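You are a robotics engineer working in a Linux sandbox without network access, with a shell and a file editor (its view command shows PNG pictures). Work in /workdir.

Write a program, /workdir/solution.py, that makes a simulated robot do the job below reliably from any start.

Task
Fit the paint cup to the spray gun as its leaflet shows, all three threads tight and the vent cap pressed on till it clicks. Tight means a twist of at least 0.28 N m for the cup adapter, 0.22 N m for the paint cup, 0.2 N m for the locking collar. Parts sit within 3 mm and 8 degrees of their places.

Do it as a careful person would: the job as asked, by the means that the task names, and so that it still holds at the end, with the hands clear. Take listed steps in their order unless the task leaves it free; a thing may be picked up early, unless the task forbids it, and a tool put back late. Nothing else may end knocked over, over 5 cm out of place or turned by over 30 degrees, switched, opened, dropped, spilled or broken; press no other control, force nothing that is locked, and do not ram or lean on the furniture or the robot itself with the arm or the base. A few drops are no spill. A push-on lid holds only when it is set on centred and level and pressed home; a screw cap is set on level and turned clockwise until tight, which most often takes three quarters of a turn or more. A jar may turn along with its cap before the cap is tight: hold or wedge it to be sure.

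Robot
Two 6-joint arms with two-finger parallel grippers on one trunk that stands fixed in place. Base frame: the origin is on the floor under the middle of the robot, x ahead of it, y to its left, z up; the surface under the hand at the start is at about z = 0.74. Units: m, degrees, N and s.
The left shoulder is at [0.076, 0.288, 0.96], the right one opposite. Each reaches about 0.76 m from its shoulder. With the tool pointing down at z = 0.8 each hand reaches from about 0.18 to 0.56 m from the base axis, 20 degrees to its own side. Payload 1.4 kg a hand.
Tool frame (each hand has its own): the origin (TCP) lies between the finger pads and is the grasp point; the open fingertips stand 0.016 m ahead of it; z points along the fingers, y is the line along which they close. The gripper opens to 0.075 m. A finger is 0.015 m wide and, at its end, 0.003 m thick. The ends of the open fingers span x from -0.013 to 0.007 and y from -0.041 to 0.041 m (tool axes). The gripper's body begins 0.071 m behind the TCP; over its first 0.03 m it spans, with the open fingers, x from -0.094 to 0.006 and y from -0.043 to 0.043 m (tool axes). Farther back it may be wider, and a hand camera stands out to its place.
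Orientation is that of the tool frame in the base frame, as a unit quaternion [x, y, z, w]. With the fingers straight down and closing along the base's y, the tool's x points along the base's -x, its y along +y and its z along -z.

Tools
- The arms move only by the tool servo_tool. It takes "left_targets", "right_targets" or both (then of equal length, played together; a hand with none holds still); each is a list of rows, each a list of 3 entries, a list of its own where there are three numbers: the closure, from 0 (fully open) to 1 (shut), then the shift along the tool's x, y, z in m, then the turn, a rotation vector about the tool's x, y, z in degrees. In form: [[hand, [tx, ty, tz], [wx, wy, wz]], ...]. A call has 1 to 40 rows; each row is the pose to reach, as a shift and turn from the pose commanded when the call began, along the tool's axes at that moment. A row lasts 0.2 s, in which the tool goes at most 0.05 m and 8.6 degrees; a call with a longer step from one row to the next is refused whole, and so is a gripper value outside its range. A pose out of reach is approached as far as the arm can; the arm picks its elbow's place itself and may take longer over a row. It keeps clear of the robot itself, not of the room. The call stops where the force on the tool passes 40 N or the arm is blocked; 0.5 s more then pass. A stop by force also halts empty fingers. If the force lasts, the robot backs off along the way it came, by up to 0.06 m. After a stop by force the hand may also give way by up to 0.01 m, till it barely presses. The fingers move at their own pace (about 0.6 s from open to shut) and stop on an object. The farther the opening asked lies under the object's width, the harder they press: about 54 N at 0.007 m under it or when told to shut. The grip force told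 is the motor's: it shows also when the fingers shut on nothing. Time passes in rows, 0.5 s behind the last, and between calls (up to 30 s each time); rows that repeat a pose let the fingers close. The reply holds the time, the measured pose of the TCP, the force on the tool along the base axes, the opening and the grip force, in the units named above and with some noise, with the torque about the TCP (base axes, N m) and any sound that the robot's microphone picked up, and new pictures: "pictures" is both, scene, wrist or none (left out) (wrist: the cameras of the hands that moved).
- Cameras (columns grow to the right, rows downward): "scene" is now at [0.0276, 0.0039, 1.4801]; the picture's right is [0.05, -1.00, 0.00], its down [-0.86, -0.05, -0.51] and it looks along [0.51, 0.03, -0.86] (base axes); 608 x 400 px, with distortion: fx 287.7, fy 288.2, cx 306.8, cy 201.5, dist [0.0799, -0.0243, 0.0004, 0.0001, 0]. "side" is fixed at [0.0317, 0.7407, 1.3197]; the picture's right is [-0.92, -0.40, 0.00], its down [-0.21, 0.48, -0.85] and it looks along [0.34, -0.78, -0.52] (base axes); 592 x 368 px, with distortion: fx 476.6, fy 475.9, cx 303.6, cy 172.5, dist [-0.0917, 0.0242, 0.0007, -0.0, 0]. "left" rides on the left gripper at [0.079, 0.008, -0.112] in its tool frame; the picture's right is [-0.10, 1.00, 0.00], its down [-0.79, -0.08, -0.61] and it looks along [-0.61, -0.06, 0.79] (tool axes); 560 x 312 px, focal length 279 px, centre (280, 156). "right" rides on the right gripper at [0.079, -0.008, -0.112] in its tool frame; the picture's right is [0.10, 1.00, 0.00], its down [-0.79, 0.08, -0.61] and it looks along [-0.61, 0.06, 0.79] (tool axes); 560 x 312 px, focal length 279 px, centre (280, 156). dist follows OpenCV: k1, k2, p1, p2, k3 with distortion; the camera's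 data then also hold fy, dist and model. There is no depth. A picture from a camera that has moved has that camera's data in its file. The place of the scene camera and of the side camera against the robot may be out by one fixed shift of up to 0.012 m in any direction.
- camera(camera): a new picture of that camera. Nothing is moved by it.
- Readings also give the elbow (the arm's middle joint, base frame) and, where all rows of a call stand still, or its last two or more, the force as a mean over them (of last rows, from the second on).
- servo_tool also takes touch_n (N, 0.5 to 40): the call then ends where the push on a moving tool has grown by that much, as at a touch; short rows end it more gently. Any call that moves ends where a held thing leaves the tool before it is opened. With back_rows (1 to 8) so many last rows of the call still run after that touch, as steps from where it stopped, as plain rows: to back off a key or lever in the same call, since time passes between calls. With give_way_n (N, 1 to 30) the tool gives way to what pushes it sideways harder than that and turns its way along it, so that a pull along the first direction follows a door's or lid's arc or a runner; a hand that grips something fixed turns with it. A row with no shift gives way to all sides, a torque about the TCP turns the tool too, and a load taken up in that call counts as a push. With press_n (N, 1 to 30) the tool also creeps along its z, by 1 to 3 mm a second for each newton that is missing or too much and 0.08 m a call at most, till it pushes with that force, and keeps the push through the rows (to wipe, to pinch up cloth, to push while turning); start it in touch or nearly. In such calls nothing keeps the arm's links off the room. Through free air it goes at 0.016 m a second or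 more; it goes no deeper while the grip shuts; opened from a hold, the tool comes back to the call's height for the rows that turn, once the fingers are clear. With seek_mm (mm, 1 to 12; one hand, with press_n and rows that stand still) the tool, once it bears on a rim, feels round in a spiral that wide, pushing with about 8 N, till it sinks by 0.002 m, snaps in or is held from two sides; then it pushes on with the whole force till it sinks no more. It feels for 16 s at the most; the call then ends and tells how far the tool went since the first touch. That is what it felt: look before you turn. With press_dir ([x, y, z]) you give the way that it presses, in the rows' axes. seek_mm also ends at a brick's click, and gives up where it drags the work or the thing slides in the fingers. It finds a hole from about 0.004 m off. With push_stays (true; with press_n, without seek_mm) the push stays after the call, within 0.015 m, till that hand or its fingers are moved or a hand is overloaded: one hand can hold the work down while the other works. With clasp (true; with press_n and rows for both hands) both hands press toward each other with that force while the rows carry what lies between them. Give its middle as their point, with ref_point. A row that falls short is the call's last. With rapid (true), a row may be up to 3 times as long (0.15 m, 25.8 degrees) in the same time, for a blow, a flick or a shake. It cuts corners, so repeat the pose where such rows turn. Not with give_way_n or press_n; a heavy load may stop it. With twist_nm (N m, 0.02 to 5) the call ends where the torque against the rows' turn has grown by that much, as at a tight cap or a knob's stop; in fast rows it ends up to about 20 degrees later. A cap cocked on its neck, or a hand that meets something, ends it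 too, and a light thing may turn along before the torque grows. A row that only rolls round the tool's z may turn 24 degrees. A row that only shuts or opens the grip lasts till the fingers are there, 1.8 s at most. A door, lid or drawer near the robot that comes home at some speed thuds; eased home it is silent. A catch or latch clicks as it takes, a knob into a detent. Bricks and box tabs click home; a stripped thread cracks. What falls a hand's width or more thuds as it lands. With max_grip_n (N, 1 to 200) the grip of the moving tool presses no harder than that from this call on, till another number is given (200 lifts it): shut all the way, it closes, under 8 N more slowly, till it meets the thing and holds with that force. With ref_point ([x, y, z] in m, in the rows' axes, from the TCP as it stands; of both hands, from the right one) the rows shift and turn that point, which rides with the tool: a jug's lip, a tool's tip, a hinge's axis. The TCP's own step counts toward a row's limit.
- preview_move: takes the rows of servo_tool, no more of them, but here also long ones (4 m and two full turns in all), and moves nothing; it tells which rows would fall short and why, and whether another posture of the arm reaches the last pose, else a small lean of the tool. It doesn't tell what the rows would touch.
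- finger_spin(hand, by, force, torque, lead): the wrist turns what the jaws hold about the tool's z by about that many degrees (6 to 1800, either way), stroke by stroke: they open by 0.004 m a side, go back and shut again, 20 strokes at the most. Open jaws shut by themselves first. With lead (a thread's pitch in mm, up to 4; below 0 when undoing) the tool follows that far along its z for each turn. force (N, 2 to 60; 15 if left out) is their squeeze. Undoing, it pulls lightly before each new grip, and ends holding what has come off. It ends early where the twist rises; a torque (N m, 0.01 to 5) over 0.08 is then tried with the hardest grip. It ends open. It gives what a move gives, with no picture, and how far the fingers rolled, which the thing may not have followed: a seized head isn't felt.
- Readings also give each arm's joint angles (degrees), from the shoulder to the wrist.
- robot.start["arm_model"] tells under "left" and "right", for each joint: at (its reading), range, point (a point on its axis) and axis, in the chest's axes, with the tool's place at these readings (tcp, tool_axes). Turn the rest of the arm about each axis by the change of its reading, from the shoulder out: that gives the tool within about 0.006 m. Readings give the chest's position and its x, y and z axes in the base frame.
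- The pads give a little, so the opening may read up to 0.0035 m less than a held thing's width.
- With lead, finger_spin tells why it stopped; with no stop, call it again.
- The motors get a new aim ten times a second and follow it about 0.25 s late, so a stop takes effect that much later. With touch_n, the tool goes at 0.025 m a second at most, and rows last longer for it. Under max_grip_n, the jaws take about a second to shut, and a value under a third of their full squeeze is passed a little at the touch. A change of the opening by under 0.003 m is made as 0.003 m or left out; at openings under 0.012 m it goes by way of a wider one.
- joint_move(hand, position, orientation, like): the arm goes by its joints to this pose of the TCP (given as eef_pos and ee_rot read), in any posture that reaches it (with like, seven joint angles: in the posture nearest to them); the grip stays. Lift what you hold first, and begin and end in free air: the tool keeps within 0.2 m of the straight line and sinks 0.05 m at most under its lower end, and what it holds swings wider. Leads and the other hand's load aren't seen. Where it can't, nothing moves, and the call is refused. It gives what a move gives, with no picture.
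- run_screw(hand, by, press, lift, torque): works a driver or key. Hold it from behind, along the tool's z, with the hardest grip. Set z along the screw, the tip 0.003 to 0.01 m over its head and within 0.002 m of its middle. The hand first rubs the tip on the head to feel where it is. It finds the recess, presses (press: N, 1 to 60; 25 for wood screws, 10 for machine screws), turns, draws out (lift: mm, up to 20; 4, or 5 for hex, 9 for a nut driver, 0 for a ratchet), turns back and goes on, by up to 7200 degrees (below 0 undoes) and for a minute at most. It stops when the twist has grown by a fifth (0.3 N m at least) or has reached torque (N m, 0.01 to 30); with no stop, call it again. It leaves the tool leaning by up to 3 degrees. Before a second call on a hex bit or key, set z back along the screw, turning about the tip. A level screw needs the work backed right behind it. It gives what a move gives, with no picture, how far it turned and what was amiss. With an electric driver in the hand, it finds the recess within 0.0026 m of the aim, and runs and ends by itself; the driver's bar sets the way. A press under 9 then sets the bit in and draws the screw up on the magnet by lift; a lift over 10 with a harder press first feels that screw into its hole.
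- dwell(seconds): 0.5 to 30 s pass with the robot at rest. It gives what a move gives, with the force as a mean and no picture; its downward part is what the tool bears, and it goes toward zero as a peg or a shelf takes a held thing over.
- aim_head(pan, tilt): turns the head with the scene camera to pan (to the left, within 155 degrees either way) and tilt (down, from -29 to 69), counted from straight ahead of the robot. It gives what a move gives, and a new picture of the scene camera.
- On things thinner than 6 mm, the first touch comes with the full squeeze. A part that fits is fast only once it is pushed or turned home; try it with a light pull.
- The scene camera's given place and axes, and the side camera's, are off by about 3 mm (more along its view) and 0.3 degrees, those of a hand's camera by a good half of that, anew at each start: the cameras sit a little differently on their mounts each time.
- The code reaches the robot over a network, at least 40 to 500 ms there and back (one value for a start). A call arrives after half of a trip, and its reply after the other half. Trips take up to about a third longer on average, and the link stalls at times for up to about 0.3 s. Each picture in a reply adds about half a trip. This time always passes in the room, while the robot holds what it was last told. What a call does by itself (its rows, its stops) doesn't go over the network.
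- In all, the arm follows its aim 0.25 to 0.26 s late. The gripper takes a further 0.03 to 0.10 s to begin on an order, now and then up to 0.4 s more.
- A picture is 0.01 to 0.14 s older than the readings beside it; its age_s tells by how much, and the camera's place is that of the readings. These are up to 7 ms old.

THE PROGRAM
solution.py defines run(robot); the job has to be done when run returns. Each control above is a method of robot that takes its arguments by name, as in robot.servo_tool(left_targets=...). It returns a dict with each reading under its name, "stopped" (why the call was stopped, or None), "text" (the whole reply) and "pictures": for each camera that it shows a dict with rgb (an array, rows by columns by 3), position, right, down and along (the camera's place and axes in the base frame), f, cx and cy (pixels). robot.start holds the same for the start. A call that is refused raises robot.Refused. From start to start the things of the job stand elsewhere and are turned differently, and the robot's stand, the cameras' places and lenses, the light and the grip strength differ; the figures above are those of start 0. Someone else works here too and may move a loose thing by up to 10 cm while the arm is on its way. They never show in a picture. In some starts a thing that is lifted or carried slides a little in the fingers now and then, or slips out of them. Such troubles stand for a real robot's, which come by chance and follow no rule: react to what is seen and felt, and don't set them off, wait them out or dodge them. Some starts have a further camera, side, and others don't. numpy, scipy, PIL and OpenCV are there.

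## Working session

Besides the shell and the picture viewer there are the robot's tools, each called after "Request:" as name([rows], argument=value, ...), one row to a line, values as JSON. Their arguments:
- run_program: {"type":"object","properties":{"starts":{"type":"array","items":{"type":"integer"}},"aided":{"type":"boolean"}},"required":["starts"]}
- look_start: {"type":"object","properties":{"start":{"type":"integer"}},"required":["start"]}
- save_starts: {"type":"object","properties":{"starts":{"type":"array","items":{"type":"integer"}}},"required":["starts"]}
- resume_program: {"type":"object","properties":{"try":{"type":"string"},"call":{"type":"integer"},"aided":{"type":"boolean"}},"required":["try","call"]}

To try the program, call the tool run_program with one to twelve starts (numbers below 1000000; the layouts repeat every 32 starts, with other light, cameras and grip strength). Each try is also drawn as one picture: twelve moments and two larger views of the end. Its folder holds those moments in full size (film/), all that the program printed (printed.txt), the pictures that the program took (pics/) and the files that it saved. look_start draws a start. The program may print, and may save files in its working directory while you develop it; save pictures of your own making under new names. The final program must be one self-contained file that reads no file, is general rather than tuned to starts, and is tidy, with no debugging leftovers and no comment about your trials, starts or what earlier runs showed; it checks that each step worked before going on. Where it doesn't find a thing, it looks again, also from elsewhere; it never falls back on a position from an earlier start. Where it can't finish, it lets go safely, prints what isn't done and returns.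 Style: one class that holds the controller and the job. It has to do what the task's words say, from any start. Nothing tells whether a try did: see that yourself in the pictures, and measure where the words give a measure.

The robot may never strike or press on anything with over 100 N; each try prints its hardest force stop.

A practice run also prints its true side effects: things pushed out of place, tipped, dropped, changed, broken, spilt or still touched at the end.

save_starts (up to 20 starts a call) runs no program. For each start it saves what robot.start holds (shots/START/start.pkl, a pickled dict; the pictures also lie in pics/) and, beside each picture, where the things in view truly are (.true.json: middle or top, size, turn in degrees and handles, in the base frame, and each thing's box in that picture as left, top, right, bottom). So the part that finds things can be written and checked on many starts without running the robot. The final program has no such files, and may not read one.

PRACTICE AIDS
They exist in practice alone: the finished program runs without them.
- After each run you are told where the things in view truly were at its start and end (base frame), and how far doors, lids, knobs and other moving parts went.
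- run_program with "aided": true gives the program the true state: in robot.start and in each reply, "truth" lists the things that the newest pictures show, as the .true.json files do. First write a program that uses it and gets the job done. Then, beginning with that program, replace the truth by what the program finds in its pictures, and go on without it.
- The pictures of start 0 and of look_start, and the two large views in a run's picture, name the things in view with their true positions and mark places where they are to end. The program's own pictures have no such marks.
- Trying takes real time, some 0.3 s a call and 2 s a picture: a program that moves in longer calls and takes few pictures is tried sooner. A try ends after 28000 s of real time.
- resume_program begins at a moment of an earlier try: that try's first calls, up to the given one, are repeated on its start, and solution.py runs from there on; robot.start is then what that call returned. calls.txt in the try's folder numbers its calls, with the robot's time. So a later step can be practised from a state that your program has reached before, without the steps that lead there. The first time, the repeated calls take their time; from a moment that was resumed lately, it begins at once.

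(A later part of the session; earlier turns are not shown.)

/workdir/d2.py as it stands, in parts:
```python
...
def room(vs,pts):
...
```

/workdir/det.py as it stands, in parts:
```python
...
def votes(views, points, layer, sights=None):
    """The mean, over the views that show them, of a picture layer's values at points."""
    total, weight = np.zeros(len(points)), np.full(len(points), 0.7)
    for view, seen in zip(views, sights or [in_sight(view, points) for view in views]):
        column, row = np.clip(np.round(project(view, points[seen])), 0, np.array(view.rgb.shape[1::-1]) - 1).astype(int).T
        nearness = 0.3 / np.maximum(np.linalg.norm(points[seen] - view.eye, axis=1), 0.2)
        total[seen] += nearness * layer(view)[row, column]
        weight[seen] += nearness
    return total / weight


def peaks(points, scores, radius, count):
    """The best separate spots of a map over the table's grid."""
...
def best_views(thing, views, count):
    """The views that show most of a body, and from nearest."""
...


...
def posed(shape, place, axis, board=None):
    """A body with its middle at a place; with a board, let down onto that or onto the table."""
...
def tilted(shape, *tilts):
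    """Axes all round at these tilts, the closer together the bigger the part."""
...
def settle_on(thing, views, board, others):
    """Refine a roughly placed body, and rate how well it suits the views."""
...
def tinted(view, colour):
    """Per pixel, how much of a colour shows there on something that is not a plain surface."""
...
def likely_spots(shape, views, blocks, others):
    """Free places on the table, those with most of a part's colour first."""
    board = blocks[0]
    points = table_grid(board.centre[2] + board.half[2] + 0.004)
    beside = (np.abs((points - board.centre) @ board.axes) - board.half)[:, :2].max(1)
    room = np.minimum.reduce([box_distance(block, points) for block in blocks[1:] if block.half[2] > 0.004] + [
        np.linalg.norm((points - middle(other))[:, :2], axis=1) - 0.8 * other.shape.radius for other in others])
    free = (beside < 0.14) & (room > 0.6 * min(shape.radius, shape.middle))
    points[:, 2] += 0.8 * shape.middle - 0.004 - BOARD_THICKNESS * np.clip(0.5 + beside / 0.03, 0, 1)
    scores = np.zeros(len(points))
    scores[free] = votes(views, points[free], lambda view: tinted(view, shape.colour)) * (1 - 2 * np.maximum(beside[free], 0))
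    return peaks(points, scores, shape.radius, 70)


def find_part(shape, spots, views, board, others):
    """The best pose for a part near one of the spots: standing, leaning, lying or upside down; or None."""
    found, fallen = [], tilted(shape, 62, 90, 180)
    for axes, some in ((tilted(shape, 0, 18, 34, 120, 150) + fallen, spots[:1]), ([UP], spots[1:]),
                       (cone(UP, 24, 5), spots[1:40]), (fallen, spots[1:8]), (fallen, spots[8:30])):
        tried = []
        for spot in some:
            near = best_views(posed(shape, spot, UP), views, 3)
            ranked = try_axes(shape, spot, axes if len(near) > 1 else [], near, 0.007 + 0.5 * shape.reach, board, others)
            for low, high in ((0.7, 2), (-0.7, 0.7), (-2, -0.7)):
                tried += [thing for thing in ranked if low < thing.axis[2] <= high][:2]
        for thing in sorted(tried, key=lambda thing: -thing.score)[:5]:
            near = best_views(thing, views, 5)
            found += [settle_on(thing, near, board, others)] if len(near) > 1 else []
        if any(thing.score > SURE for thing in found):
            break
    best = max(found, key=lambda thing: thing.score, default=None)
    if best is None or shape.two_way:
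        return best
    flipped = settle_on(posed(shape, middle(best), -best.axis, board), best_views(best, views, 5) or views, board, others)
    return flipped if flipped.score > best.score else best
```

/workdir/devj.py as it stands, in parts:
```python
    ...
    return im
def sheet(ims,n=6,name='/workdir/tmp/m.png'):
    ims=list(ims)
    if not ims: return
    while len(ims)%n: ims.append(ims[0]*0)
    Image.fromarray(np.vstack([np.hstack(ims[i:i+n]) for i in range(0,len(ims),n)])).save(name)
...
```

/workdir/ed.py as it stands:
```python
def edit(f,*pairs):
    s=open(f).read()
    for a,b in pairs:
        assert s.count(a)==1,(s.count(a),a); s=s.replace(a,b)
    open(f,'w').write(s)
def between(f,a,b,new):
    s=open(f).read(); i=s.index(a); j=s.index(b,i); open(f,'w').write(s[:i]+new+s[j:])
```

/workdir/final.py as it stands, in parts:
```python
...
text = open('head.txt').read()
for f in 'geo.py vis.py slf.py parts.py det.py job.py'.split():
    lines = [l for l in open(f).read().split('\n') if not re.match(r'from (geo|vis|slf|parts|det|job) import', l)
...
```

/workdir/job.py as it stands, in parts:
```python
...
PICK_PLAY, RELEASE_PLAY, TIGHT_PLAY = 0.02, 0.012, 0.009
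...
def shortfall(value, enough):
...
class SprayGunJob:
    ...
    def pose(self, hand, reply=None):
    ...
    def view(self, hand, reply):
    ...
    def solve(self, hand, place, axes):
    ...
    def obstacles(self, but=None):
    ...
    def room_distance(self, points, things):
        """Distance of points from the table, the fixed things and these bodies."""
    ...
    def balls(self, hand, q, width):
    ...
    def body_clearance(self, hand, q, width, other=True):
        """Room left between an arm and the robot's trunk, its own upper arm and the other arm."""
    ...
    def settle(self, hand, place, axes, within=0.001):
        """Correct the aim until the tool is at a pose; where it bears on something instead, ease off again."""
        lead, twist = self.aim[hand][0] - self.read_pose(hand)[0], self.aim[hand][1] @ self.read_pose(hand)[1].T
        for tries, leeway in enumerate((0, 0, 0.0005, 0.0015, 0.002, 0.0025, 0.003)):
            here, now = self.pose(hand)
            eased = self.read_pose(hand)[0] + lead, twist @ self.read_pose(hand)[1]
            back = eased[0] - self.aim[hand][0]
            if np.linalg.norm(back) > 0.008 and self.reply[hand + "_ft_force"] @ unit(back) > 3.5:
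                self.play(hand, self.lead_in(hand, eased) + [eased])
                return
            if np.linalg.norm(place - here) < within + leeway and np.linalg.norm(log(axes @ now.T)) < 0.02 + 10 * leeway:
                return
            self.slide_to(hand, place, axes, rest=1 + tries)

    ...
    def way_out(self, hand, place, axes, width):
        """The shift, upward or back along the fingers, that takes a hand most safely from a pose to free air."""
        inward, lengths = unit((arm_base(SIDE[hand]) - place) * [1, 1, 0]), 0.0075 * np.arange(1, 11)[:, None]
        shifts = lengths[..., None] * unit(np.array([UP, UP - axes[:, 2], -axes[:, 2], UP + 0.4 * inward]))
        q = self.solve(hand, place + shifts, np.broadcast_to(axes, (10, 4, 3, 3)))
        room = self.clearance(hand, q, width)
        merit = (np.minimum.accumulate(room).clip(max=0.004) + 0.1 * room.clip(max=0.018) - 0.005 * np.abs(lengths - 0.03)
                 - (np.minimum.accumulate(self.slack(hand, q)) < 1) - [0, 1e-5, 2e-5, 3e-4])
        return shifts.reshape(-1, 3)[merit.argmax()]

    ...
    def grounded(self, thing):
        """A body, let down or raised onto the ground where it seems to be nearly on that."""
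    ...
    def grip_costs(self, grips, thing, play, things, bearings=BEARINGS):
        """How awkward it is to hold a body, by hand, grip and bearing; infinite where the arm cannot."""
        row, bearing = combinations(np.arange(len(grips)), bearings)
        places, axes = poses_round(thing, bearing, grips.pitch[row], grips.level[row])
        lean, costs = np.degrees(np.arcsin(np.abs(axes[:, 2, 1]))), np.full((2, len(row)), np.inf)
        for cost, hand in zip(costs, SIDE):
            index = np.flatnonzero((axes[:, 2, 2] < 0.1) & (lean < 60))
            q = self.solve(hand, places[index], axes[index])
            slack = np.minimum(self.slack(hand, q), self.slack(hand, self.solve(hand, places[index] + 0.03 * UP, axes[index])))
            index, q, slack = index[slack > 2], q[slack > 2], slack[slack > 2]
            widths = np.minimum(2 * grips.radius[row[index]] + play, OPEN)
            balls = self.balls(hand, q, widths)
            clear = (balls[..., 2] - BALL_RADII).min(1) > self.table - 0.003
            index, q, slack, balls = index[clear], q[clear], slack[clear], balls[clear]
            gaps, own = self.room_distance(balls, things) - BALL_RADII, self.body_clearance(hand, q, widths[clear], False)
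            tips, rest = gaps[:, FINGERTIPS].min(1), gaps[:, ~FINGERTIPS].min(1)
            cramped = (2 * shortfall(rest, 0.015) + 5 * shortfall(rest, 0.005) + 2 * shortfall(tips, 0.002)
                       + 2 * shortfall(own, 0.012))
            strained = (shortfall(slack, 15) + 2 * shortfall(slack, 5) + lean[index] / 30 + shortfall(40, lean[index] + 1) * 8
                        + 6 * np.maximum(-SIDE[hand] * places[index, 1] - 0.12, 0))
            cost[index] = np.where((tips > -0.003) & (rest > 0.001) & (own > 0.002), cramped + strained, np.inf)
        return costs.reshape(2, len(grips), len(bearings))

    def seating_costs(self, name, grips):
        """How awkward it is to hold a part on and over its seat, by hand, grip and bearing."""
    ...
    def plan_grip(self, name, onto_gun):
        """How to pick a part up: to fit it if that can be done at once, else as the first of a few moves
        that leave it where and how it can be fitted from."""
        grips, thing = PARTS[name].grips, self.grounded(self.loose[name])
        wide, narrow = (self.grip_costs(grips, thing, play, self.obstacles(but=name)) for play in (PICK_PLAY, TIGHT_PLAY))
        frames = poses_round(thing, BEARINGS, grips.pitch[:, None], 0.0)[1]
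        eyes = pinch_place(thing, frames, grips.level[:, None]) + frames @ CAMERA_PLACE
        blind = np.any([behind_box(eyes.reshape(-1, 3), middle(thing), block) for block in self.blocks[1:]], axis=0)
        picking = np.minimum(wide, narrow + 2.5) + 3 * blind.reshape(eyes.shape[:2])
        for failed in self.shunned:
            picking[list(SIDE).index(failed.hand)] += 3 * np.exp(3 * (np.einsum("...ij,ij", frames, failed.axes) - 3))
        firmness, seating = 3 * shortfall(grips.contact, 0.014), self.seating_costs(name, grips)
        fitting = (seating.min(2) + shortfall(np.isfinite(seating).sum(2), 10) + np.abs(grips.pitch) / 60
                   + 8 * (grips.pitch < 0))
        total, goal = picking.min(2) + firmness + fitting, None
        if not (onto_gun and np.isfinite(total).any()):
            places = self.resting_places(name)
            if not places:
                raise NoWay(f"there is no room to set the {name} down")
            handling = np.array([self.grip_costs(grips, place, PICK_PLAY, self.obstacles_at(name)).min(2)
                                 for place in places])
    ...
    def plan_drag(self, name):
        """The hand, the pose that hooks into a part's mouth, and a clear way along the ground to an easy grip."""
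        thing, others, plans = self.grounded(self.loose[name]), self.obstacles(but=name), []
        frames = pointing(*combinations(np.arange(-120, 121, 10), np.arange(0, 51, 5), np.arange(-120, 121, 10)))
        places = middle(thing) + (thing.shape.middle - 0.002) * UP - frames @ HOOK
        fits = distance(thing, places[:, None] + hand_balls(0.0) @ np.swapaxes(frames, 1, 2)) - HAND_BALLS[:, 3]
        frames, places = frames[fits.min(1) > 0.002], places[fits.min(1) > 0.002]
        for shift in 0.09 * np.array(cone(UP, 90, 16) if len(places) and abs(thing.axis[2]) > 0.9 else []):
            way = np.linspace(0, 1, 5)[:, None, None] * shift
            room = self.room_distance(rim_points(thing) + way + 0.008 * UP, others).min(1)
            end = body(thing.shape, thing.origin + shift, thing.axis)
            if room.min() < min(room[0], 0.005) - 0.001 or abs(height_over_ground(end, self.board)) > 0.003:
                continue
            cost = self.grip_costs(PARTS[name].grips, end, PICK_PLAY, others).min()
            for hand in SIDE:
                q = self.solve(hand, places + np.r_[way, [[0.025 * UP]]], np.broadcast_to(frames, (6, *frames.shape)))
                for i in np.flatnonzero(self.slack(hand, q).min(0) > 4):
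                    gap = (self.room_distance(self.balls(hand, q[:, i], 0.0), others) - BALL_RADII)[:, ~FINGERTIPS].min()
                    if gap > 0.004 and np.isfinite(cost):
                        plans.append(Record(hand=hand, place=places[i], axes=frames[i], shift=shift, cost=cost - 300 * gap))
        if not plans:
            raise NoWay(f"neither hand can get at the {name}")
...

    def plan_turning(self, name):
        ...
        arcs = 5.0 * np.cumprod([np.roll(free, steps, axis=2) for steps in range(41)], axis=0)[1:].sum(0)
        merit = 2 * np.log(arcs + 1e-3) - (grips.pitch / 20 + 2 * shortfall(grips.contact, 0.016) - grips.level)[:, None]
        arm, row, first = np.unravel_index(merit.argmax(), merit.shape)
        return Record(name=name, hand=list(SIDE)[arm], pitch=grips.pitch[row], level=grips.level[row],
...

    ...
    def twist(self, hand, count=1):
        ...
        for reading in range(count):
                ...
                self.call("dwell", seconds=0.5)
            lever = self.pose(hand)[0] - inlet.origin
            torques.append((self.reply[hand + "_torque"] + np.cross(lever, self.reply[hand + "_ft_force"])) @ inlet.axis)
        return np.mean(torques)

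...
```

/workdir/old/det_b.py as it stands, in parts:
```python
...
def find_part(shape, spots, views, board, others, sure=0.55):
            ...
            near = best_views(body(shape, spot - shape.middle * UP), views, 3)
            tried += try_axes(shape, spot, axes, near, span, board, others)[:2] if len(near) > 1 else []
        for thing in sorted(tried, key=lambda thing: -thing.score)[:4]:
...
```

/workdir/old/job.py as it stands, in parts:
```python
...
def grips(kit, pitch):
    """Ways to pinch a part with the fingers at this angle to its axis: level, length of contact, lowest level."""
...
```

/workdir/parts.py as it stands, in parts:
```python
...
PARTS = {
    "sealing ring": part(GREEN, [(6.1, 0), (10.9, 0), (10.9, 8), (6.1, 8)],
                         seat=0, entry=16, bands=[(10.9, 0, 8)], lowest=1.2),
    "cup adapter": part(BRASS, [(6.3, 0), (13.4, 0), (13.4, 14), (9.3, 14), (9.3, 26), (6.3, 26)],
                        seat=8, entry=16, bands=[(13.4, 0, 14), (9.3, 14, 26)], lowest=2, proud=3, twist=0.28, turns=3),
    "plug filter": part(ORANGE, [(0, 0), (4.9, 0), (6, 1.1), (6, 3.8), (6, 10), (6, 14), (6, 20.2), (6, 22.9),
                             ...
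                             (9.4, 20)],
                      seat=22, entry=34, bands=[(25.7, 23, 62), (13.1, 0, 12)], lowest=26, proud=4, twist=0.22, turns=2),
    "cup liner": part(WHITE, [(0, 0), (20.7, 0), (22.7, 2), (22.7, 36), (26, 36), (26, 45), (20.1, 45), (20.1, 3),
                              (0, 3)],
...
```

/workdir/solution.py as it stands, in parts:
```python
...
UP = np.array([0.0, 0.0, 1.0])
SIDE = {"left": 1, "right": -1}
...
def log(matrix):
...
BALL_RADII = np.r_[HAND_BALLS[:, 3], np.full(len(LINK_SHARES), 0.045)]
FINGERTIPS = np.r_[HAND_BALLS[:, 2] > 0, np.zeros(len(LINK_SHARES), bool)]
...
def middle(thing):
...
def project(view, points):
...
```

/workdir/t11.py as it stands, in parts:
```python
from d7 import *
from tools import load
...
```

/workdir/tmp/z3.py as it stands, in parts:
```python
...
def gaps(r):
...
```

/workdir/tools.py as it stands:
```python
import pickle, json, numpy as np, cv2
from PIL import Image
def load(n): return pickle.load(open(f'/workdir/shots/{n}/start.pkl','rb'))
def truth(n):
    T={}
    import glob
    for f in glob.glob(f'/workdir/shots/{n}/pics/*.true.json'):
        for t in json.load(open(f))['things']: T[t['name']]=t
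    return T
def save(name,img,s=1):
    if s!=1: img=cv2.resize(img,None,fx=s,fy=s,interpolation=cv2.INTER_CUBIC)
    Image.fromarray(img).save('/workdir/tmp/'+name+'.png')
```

```bash
cd /workdir && cat > tmp/e2.py <<'E'
import sys; sys.path.insert(0,'/workdir')
from ed import *
edit('parts.py',("lowest=26, proud=4, twist=0.22, turns=2),","lowest=26, proud=4,\n                      twist=0.22, turns=2),"))
edit('det.py',
("        column, row = np.clip(np.round(project(view, points[seen])), 0, np.array(view.rgb.shape[1::-1]) - 1).astype(int).T\n",
 "        corner = np.array(view.rgb.shape[1::-1]) - 1\n        column, row = np.clip(np.round(project(view, points[seen])), 0, corner).astype(int).T\n"),
("    scores[free] = votes(views, points[free], lambda view: tinted(view, shape.colour)) * (1 - 2 * np.maximum(beside[free], 0))\n    return peaks(points, scores, shape.radius, 70)",
 "    scores[free] = votes(views, points[free], lambda view: tinted(view, shape.colour))\n    return peaks(points, scores * (1 - 2 * np.maximum(beside, 0)), shape.radius, 70)"),
("    found, fallen = [], tilted(shape, 62, 90, 180)","    found, fallen, span = [], tilted(shape, 62, 90, 180), 0.007 + 0.5 * shape.reach"),
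("near, 0.007 + 0.5 * shape.reach, board, others)","near, span, board, others)"),
("    flipped = settle_on(posed(shape, middle(best), -best.axis, board), best_views(best, views, 5) or views, board, others)\n",
 "    near = best_views(best, views, 5) or views\n    flipped = settle_on(posed(shape, middle(best), -best.axis, board), near, board, others)\n"))
edit('job.py',
("            if np.linalg.norm(place - here) < within + leeway and np.linalg.norm(log(axes @ now.T)) < 0.02 + 10 * leeway:",
 "            shift, turn = np.linalg.norm([place - here, log(axes @ now.T)], axis=1)\n            if shift < within + leeway and turn < 0.02 + 10 * leeway:"),
("""        merit = (np.minimum.accumulate(room).clip(max=0.004) + 0.1 * room.clip(max=0.018) - 0.005 * np.abs(lengths - 0.03)
                 - (np.minimum.accumulate(self.slack(hand, q)) < 1) - [0, 1e-5, 2e-5, 3e-4])""",
"""        merit = (np.minimum.accumulate(room).clip(max=0.004) + 0.1 * room.clip(max=0.018) - [0, 1e-5, 2e-5, 3e-4]
                 - 0.005 * np.abs(lengths - 0.03) - (np.minimum.accumulate(self.slack(hand, q)) < 1))"""),
("""            q = self.solve(hand, places[index], axes[index])
            slack = np.minimum(self.slack(hand, q), self.slack(hand, self.solve(hand, places[index] + 0.03 * UP, axes[index])))
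""","""            q, lifted = (self.solve(hand, places[index] + rise * UP, axes[index]) for rise in (0, 0.03))
            slack = np.minimum(self.slack(hand, q), self.slack(hand, lifted))
"""),
("""            gaps, own = self.room_distance(balls, things) - BALL_RADII, self.body_clearance(hand, q, widths[clear], False)
""","""            gaps = self.room_distance(balls, things) - BALL_RADII
            own = self.body_clearance(hand, q, widths[clear], other=False)
"""),
("""            strained = (shortfall(slack, 15) + 2 * shortfall(slack, 5) + lean[index] / 30 + shortfall(40, lean[index] + 1) * 8
                        + 6 * np.maximum(-SIDE[hand] * places[index, 1] - 0.12, 0))""",
"""            strained = (shortfall(slack, 15) + 2 * shortfall(slack, 5) + 8 * shortfall(40, lean[index] + 1)
                        + lean[index] / 30 + 6 * np.maximum(-SIDE[hand] * places[index, 1] - 0.12, 0))"""),
("""        grips, thing = PARTS[name].grips, self.grounded(self.loose[name])
        wide, narrow = (self.grip_costs(grips, thing, play, self.obstacles(but=name)) for play in (PICK_PLAY, TIGHT_PLAY))
""","""        grips, thing, others = PARTS[name].grips, self.grounded(self.loose[name]), self.obstacles(but=name)
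        wide, narrow = (self.grip_costs(grips, thing, play, others) for play in (PICK_PLAY, TIGHT_PLAY))
"""),
("""                    gap = (self.room_distance(self.balls(hand, q[:, i], 0.0), others) - BALL_RADII)[:, ~FINGERTIPS].min()
""","""                    gaps = self.room_distance(self.balls(hand, q[:, i], 0.0), others) - BALL_RADII
                    gap = gaps[:, ~FINGERTIPS].min()
"""),
("plans.append(Record(hand=hand, place=places[i], axes=frames[i], shift=shift, cost=cost - 300 * gap))",
 "plans.append(Record(hand=hand, place=places[i], axes=frames[i], shift=shift,\n                                            cost=cost - 300 * gap))"),
("""        merit = 2 * np.log(arcs + 1e-3) - (grips.pitch / 20 + 2 * shortfall(grips.contact, 0.016) - grips.level)[:, None]
""","""        awkward = grips.pitch / 20 + 2 * shortfall(grips.contact, 0.016) - grips.level
        merit = 2 * np.log(arcs + 1e-3) - awkward[:, None]
"""),
("""            lever = self.pose(hand)[0] - inlet.origin
            torques.append((self.reply[hand + "_torque"] + np.cross(lever, self.reply[hand + "_ft_force"])) @ inlet.axis)
""","""            leverage = np.cross(self.pose(hand)[0] - inlet.origin, self.reply[hand + "_ft_force"])
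            torques.append((self.reply[hand + "_torque"] + leverage) @ inlet.axis)
"""))
E
python tmp/e2.py && python final.py && python unused.py solution.py; (OMP_NUM_THREADS=1 timeout 570 python t11.py 0 > tmp/n0.txt 2>&1 & OMP_NUM_THREADS=1 timeout 570 python t11.py 1 > tmp/n1.txt 2>&1; wait); cat tmp/n0.txt tmp/n1.txt | sort -n | cut -c1-330
```

```text
1994 lines; longest 120
global unused run
long lines []
100 4 [] rin l20c0/2|ada l45c0/1 [l10/170]|fil l15c0/2|cup r20c0/0 [l15/115]|lin l30c0/2|str r50c0/2|lid r50c0/2|col r35c0/1 [l25/120]|cap r45c0/2 34s
101 5 ['cup:6.6/6.6'] rin l35c0/3|ada l15c0/1 [l10/180]|fil l15c0/1|cup l105c7/16>L l60c0/1 [l20/135]|lin l30c0/2|str r55c0/2|lid r50c0/2|col l30c0/1 [l25/120]|cap l30c0/2 41s
102 6 [] rin l0c0/2|ada l0c0/1 [l0/200]|fil l10c0/1|cup l15c0/0 [l5/200]|lin l20c0/2|str r55c2/4|lid r50c0/2|col l25c0/1 [l15/135]|cap r25c0/2 36s
103 7 [] rin l0c0/2|ada l0c0/1 [l0/200]|fil l0c0/1|cup l105c0/8>L l50c0/1 [l0/200]|lin l15c0/2|str r20c0/2|lid r45c0/2|col l15c0/1 [l5/200]|cap r-130c1/14>L r70c0/2 86s
104 8 [] rin l0c0/2|ada l0c0/1 [l0/200]|fil l10c0/1|cup l15c0/0 [l5/200]|lin r65c1/3|str r20c0/2|lid r50c0/2|col l55c1/2 [l15/135]|cap r30c0/2 39s
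105 9 ['filter:9.3/9.3'] rin l0c0/2|ada l0c0/1 [l5/200]|fil r130c9/26>L r85c3/5|cup r15c0/0 [l10/165]|lin l25c0/2|str r-45c0/11|lid r50c0/2|col r25c0/1 [l15/125]|cap r45c0/2 53s
106 10 [] rin l0c0/2|ada l0c0/1 [l0/200]|fil l0c0/1|cup l10c0/0 [l0/200]|lin l20c0/2|str l20c0/2|lid l50c0/2|col r60tc5/7 [l5/190]|cap l50c0/2 38s
107 11 [] rin l20c0/2|ada l20c0/1 [l25/130]|fil l25c0/2|cup r30c0/1 [l30/115]|lin r60c1/3|str r35c0/2|lid r50c0/2|col r40c0/1 [l35/110]|cap r45c0/2 27s
108 12 ['liner:inf/1.3'] rin l35c0/3|ada l55c0/2 [l30/115]|fil l30c0/2|cup l35c0/1 [l30/95]|lin NOWAY|str r50c0/2|lid r50c0/2|col l45c0/1 [l35/95]|cap r50c0/2 44s
109 13 [] rin l0c0/2|ada l0c0/1 [l0/200]|fil l15c0/1|cup l15c0/0 [l5/200]|lin l25c0/2|str l20c0/2|lid l50c0/2|col l25c0/1 [l15/135]|cap l25c0/2 31s
110 14 [] rin l50c0/2|ada l60c1/3 [r5/200]|fil r15c0/2|cup l25c0/0 [r10/150]|lin r25c0/2|str r20c0/2|lid r50c0/2|col r25c0/1 [r15/115]|cap r25c0/2 31s
111 15 [] rin r45c1/4|ada l15c0/1 [l15/150]|fil l20c0/2|cup l20c0/0 [l20/120]|lin l30c0/2|str r50c0/2|lid l50c0/2|col r55c0/1 [l30/125]|cap l50c1/3 23s
128 0 [] rin r45c1/4|ada l20c0/1 [r10/145]|fil r20c0/2|cup l25c0/0 [r20/125]|lin l50c0/2|str l50c0/2|lid r50c0/2|col r30c0/1 [r25/115]|cap r55c1/3 28s
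130 2 [] rin l20c0/2|ada l15c0/1 [l15/150]|fil l20c0/2|cup r135c0/8>L r65c0/1 [l20/115]|lin l50c0/2|str r50c0/2|lid r50c0/2|col l35c0/1 [l25/110]|cap r45c0/2 47s
131 3 [] rin l-50c1/13|ada l10c0/1 [l5/200]|fil l15c0/1|cup l15c0/0 [r10/155]|lin l75c4/7|str l20c0/2|lid r50c0/2|col r25c0/1 [r20/135]|cap r25c0/2 37s
146 18 ['cap:3.4/1.2'] rin l35c0/3|ada l25c0/1 [l25/120]|fil l25c0/2|cup l30c0/1 [l35/125]|lin l50c0/2|str r50c0/2|lid r45c1/3|col r40c0/1 [l35/110]|cap r-35c3/16 26s
149 21 ['strainer:inf/inf'] rin l35c0/3|ada l45c0/1 [l40/110]|fil l50c0/2|cup r50c0/1 [l40/95]|lin l50c0/2|str NOWAY|lid r50c0/2|col r50c0/1 [l45/95]|cap r85c1/4 38s
151 23 [] rin r35c0/3|ada l15c0/1 [l5/200]|fil l30c0/2|cup l20c0/0 [l15/135]|lin l25c0/2|str r50c0/2|lid r50c0/2|col l25c0/1 [l20/115]|cap r-130c1/14>L r70c0/2 53s
154 26 [] rin l0c0/2|ada l0c0/1 [l0/200]|fil l0c0/1|cup l65c0/1 [l0/200]|lin l25c0/2|str l15c0/2|lid r50c0/2|col r35c0/1 [l5/200]|cap r-130c7/20>L r70c0/2 52s
155 27 [] rin l0c0/2|ada l0c0/1 [l0/200]|fil l0c0/1|cup r115c1/9>L r60c0/1 [l5/200]|lin l20c0/2|str l35c0/2|lid l50c0/2|col r50c0/1 [l15/140]|cap l25c0/2 51s
156 28 [] rin r50tc7/9|ada l20c0/1 [l25/130]|fil l25c0/2|cup r130c0/8>L r50c0/1 [l30/115]|lin l50c0/2|str r45c0/2|lid r50c0/2|col r45c0/1 [l35/115]|cap r45c0/2 42s
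157 29 [] rin r35c0/3|ada l25c0/1 [l30/125]|fil r30c0/2|cup l125c0/8>L l50c0/1 [l35/120]|lin r50c0/2|str r50c0/2|lid r50c1/3|col r40c0/1 [l40/115]|cap r50c0/2 49s
```

```bash
cd /workdir && sed -e 's/^from d7 import \*/import geo; geo.MOTOR_OUT=0\nfrom d7 import */' t11.py > t17.py && (OMP_NUM_THREADS=1 timeout 570 python t17.py 0 > tmp/o0.txt 2>&1 & OMP_NUM_THREADS=1 timeout 570 python t17.py 1 > tmp/o1.txt 2>&1; wait); diff <(cat tmp/o0.txt tmp/o1.txt | sort -n | sed -E 's/ [0-9]+s$//') <(cat tmp/n0.txt tmp/n1.txt | sort -n| sed -E 's/ [0-9]+s$//') | cut -c1-330
```

```text
2c2
< 101 5 ['cup:6.6/6.6'] rin l35c0/3|ada l15c0/1 [l10/180]|fil l15c0/1|cup l105c7/16>L l55c0/1 [l20/135]|lin l30c0/2|str r55c0/2|lid r50c0/2|col l30c0/1 [l25/120]|cap l30c0/2
---
> 101 5 ['cup:6.6/6.6'] rin l35c0/3|ada l15c0/1 [l10/180]|fil l15c0/1|cup l105c7/16>L l60c0/1 [l20/135]|lin l30c0/2|str r55c0/2|lid r50c0/2|col l30c0/1 [l25/120]|cap l30c0/2
15c15
< 131 3 [] rin l-50c1/13|ada l10c0/1 [l5/200]|fil l15c0/1|cup l15c0/0 [r10/155]|lin l70c2/4|str l20c0/2|lid r50c0/2|col r25c0/1 [r20/135]|cap r25c0/2
---
> 131 3 [] rin l-50c1/13|ada l10c0/1 [l5/200]|fil l15c0/1|cup l15c0/0 [r10/155]|lin l75c4/7|str l20c0/2|lid r50c0/2|col r25c0/1 [r20/135]|cap r25c0/2
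19c19
< 154 26 [] rin l0c0/2|ada l0c0/1 [l0/200]|fil l0c0/1|cup l55c0/1 [l0/200]|lin l25c0/2|str l15c0/2|lid r50c0/2|col r35c0/1 [l5/200]|cap r-130c7/20>L r70c0/2
---
> 154 26 [] rin l0c0/2|ada l0c0/1 [l0/200]|fil l0c0/1|cup l65c0/1 [l0/200]|lin l25c0/2|str l15c0/2|lid r50c0/2|col r35c0/1 [l5/200]|cap r-130c7/20>L r70c0/2
21c21,22
< 156 28 [] rin r50tc7/9|ada l20c0/1 [l25/130]|fil l25c0/2|cup r130c0/8>L r55c0/1 [l30/115]|lin l50c0/2|str r45c0/2|lid r50c0/2|col r45c0/1 [l35/115]|cap r45c0/2
---
> 156 28 [] rin r50tc7/9|ada l20c0/1 [l25/130]|fil l25c0/2|cup r130c0/8>L r50c0/1 [l30/115]|lin l50c0/2|str r45c0/2|lid r50c0/2|col r45c0/1 [l35/115]|cap r45c0/2
> 157 29 [] rin r35c0/3|ada l25c0/1 [l30/125]|fil r30c0/2|cup l125c0/8>L l50c0/1 [l35/120]|lin r50c0/2|str r50c0/2|lid r50c1/3|col r40c0/1 [l40/115]|cap r50c0/2
```

```bash
cd /workdir && for f in runs/02[3-7]_start*/log.txt; do awk -v f=$f '/ plan /{if(p)print p, "-> (none)"; p=""; if($13<6.4) p=f" "$1" "$4" "$5" pitch "$9" contact "$13" cost "$17} /SETBACK|line |grip own/{ if(p){print p,"->",$3,$4,$5,$6,$7,$8; p=""}}' $f; done | cut -c6-170; cat runs/02[3-7]_start*/log.txt | awk '/ plan /{print $4,$13}' | sort | uniq -c | awk '{printf "%s:%s×%s  ",$2,$3,$1}'
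```

```text
023_start0/log.txt [62 ring left pitch -40 contact 4.5 cost 0.0/3.2 -> grip own 0.57 0 0.0 vs
023_start15/log.txt [68 ring right pitch 45 contact 4.0 cost 4.1/7.0 -> grip own 0.54 0 2.3 vs
023_start18/log.txt [77 ring right pitch 35 contact 5.0 cost 0.0/2.6 -> SETBACK the sealing ring is no
023_start18/log.txt [101 ring left pitch 35 contact 5.0 cost 0.0/2.6 -> grip own 0.50 0 0.0 vs
023_start18/log.txt [984 cap right pitch -35 contact 4.0 cost 8.6/12.8 -> SETBACK the right hand did not
023_start18/log.txt [998 cap right pitch -35 contact 4.0 cost 11.6/15.8 -> SETBACK the right hand did not
023_start18/log.txt [1012 cap right pitch -35 contact 4.0 cost 12.0/16.2 -> SETBACK the right hand did not
023_start18/log.txt [1026 cap right pitch -35 contact 4.0 cost 18.1/22.3 -> grip own 0.62 0 0.0 vs
023_start21/log.txt [887 strainer right pitch 55 contact 4.0 cost 6.9/10.0 -> grip own 0.28 0 2.1 vs
023_start23/log.txt [62 ring right pitch 45 contact 4.0 cost 3.4/6.3 -> grip own 0.61 0 2.6 vs
023_start26/log.txt [68 ring left pitch 0 contact 5.0 cost 0.1/2.2 -> grip own 0.59 0 1.0 vs
023_start29/log.txt [78 ring right pitch 35 contact 5.0 cost 0.0/2.6 -> grip own 0.56 0 2.0 vs
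023_start31/log.txt [62 ring right pitch 45 contact 5.5 cost 0.2/2.8 -> grip own 0.50 0 1.2 vs
023_start4/log.txt [62 ring left pitch 20 contact 5.0 cost 0.1/2.5 -> grip own 0.56 0 0.7 vs
023_start5/log.txt [74 ring left pitch 35 contact 5.0 cost 0.0/2.6 -> grip own 0.59 0 3.1 vs
023_start9/log.txt [68 ring left pitch -5 contact 4.5 cost 0.0/2.3 -> grip own 0.66 0 2.3 vs
025_start225/log.txt [62 ring left pitch 0 contact 5.0 cost 0.0/2.1 -> SETBACK the sealing ring is no
025_start225/log.txt [86 ring left pitch 0 contact 5.0 cost 0.1/2.1 -> grip own 0.56 0 2.1 vs
025_start226/log.txt [78 ring left pitch 15 contact 5.0 cost 0.0/2.4 -> grip own 0.48 0 1.0 vs
025_start230/log.txt [62 ring left pitch 0 contact 5.0 cost 0.3/2.4 -> grip own 0.63 0 1.7 vs
025_start231/log.txt [68 ring left pitch 0 contact 5.0 cost 0.0/2.1 -> grip own 0.61 0 0.7 vs
025_start232/log.txt [62 ring left pitch 0 contact 5.0 cost 0.0/2.1 -> grip own 0.65 0 2.6 vs
025_start234/log.txt [68 ring left pitch 0 contact 5.0 cost 0.0/2.1 -> grip own 0.61 0 0.0 vs
025_start235/log.txt [74 ring left pitch 20 contact 5.0 cost 0.0/2.4 -> grip own 0.52 0 0.7 vs
025_start237/log.txt [68 ring left pitch 0 contact 5.0 cost 0.0/2.1 -> grip own 0.62 0 2.1 vs
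025_start238/log.txt [480 adapter right pitch 50 contact 4.0 cost 3.0/6.0 -> SETBACK the cup adapter is no
025_start238/log.txt [675 adapter right pitch 50 contact 4.0 cost 1.9/4.8 -> SETBACK the fingers missed the cup
025_start238/log.txt [769 adapter right pitch 50 contact 4.0 cost 5.4/8.4 -> SETBACK the fingers missed the cup
025_start240/log.txt [62 ring left pitch 0 contact 5.0 cost 0.0/2.1 -> grip own 0.62 0 2.2 vs
025_start240/log.txt [675 filter right pitch -50 contact 5.5 cost 0.9/4.5 -> SETBACK the plug filter is no
025_start240/log.txt [889 filter right pitch 45 contact 4.0 cost 1.7/4.6 -> SETBACK the plug filter is no
025_start240/log.txt [1121 filter left pitch -40 contact 4.0 cost 2.9/5.8 -> SETBACK the plug filter is no
025_start250/log.txt [68 ring left pitch 0 contact 5.0 cost 0.0/2.1 -> grip own 0.61 0 1.6 vs
025_start250/log.txt [878 cap right pitch -130 contact 5.0 cost 7.3/21.0 -> grip own 0.57 0 2.3 vs
026_start268/log.txt [76 ring left pitch 25 contact 4.5 cost 0.0/2.6 -> grip own 0.60 0 1.6 vs
026_start272/log.txt [62 ring left pitch 0 contact 5.0 cost 0.0/2.1 -> grip own 0.59 0 0.7 vs
026_start272/log.txt [937 cap left pitch 45 contact 4.5 cost 2.4/5.2 -> grip own 0.59 0 0.7 vs
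026_start273/log.txt [62 ring left pitch 45 contact 5.5 cost 0.2/2.8 -> grip own 0.53 0 1.6 vs
026_start275/log.txt [62 ring right pitch 45 contact 5.5 cost 0.4/3.0 -> grip own 0.55 0 1.6 vs
026_start276/log.txt [62 ring left pitch 20 contact 5.0 cost 0.0/2.4 -> grip own 0.48 0 1.6 vs
026_start278/log.txt [62 ring left pitch 20 contact 5.0 cost 0.1/2.4 -> grip own 0.50 0 1.7 vs
026_start278/log.txt [486 filter left pitch 60 contact 4.5 cost 6.7/9.8 -> grip own 0.44 0 2.2 vs
026_start278/log.txt [1011 cap left pitch 50 contact 5.0 cost 1.2/4.0 -> grip own 0.62 0 1.7 vs
026_start280/log.txt [62 ring left pitch 35 contact 5.0 cost 0.0/2.6 -> grip own 0.58 0 1.0 vs
026_start280/log.txt [870 cap right pitch 50 contact 5.0 cost 0.9/3.6 -> grip own 0.63 0 0.7 vs
026_start281/log.txt [99 ring right pitch 45 contact 5.5 cost 0.1/2.8 -> grip own 0.59 0 1.6 vs
026_start283/log.txt [70 ring left pitch 0 contact 5.0 cost 0.1/2.2 -> grip own 0.64 0 1.6 vs
026_start284/log.txt [70 ring right pitch 50 contact 5.0 cost 4.2/6.9 -> SETBACK the fingers missed the sealing
026_start284/log.txt [92 ring left pitch 20 contact 5.0 cost 3.3/5.7 -> grip own 0.47 0 0.0 vs
026_start286/log.txt [62 ring left pitch 0 contact 5.0 cost 0.0/2.1 -> grip own 0.60 0 0.7 vs
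027_start273/log.txt [62 ring left pitch 45 contact 5.5 cost 0.1/2.8 -> grip own 0.52 0 2.2 vs
027_start273/log.txt [981 cap left pitch 40 contact 4.0 cost 3.4/6.2 -> SETBACK the fingers missed the vent
027_start273/log.txt [1000 cap right pitch 40 contact 4.0 cost 2.5/5.4 -> SETBACK the fingers missed the vent
027_start273/log.txt [1016 cap left pitch 40 contact 4.0 cost 3.7/6.5 -> SETBACK the fingers missed the vent
027_start288/log.txt [62 ring right pitch 45 contact 4.0 cost 2.1/5.0 -> grip own 0.46 0 0.7 vs
027_start292/log.txt [62 ring left pitch 35 contact 5.0 cost 0.0/2.6 -> grip own 0.60 0 0.0 vs
027_start293/log.txt [74 ring left pitch 35 contact 5.0 cost 0.0/2.6 -> grip own 0.56 0 1.4 vs
027_start297/log.txt [68 ring left pitch 0 contact 5.0 cost 0.2/2.4 -> grip own 0.66 0 1.7 vs
027_start303/log.txt [68 ring right pitch 45 contact 5.5 cost 0.5/3.1 -> grip own 0.57 0 1.2 vs
027_start306/log.txt [123 ring right pitch 20 contact 5.0 cost 0.0/2.4 -> grip own 0.51 0 1.2 vs
027_start309/log.txt [94 ring left pitch 35 contact 5.0 cost 0.0/2.6 -> grip own 0.50 0 0.0 vs
027_start311/log.txt [62 ring left pitch 35 contact 5.0 cost 0.0/2.6 -> grip own 0.57 0 1.4 vs
027_start317/log.txt [78 ring right pitch 35 contact 5.0 cost 0.0/2.6 -> grip own 0.59 0 1.6 vs
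adapter:10.0×12  adapter:10.5×9  adapter:11.0×6  adapter:11.5×24  adapter:12.5×1  adapter:4.0×3  adapter:7.0×1  adapter:9.5×3  cap:12.5×3  cap:4.0×7  cap:4.5×1  cap:5.0×3  cap:6.5×2  cap:8.0×15  cap:9.0×17  cap:9.5×9  collar:14.5×27  collar:15.0×3  collar:15.5×7  collar:16.0×6  collar:7.0×1  cup:14.0×1  cup:15.0×1  cup:15.5×3  cup:16.5×3  cup:17.0×6  cup:17.5×5  cup:19.0×3  cup:20.5×6  cup:22.5×2  cup:25.5×2  cup:26.0×5  cup:27.5×7  cup:28.5×11  cup:7.0×2  filter:10.0×10  filter:14.0×1  filter:17.5×1  filter:4.0×2  filter:4.5×1  filter:5.5×1  filter:6.5×1  filter:7.0×2  filter:8.0×17  filter:8.5×11  filter:9.0×1  filter:9.5×7  lid:7.5×3  lid:8.5×43  liner:16.0×1  liner:18.0×1  liner:8.0×24  liner:8.5×2  liner:9.0×3  liner:9.5×20  ring:4.0×3  ring:4.5×3  ring:5.0×32  ring:5.5×6  ring:6.5×6  ring:7.0×1  strainer:4.0×1  strainer:6.5×2  strainer:7.0×13  strainer:8.0×2  strainer:8.5×28  
```

```bash
cd /workdir && cat > tmp/e3.py <<'E'
import sys; sys.path.insert(0,'/workdir')
from ed import *
edit('job.py',("        firmness, seating = 3 * shortfall(grips.contact, 0.014), self.seating_costs(name, grips)\n",
"        firmness = 3 * shortfall(grips.contact, 0.014) + 8 * shortfall(grips.contact, 0.005)\n        seating = self.seating_costs(name, grips)\n"))
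E
python tmp/e3.py && python final.py && python unused.py solution.py && cp solution.py old/final_028.py && time python -c "import solution"
ls runs | grep -c .; ls runs | cut -d_ -f2 | sort -u | sed 's/start//' | sort -n | tr '\n' ' '
```

```text
1995 lines; longest 120
global unused run
long lines []
112
0 1 2 4 5 7 9 11 12 15 17 18 20 21 23 26 27 29 31 33 100 101 102 103 104 105 106 107 108 109 110 111 128 130 131 146 149 151 154 155 156 157 225 226 227 230 231 232 234 235 237 238 240 250 268 270 272 273 275 276 278 280 281 283 284 286 288 292 293 297 303 306 309 311 317 
real	0m1.315s
user	0m1.435s
sys	0m0.036s
```

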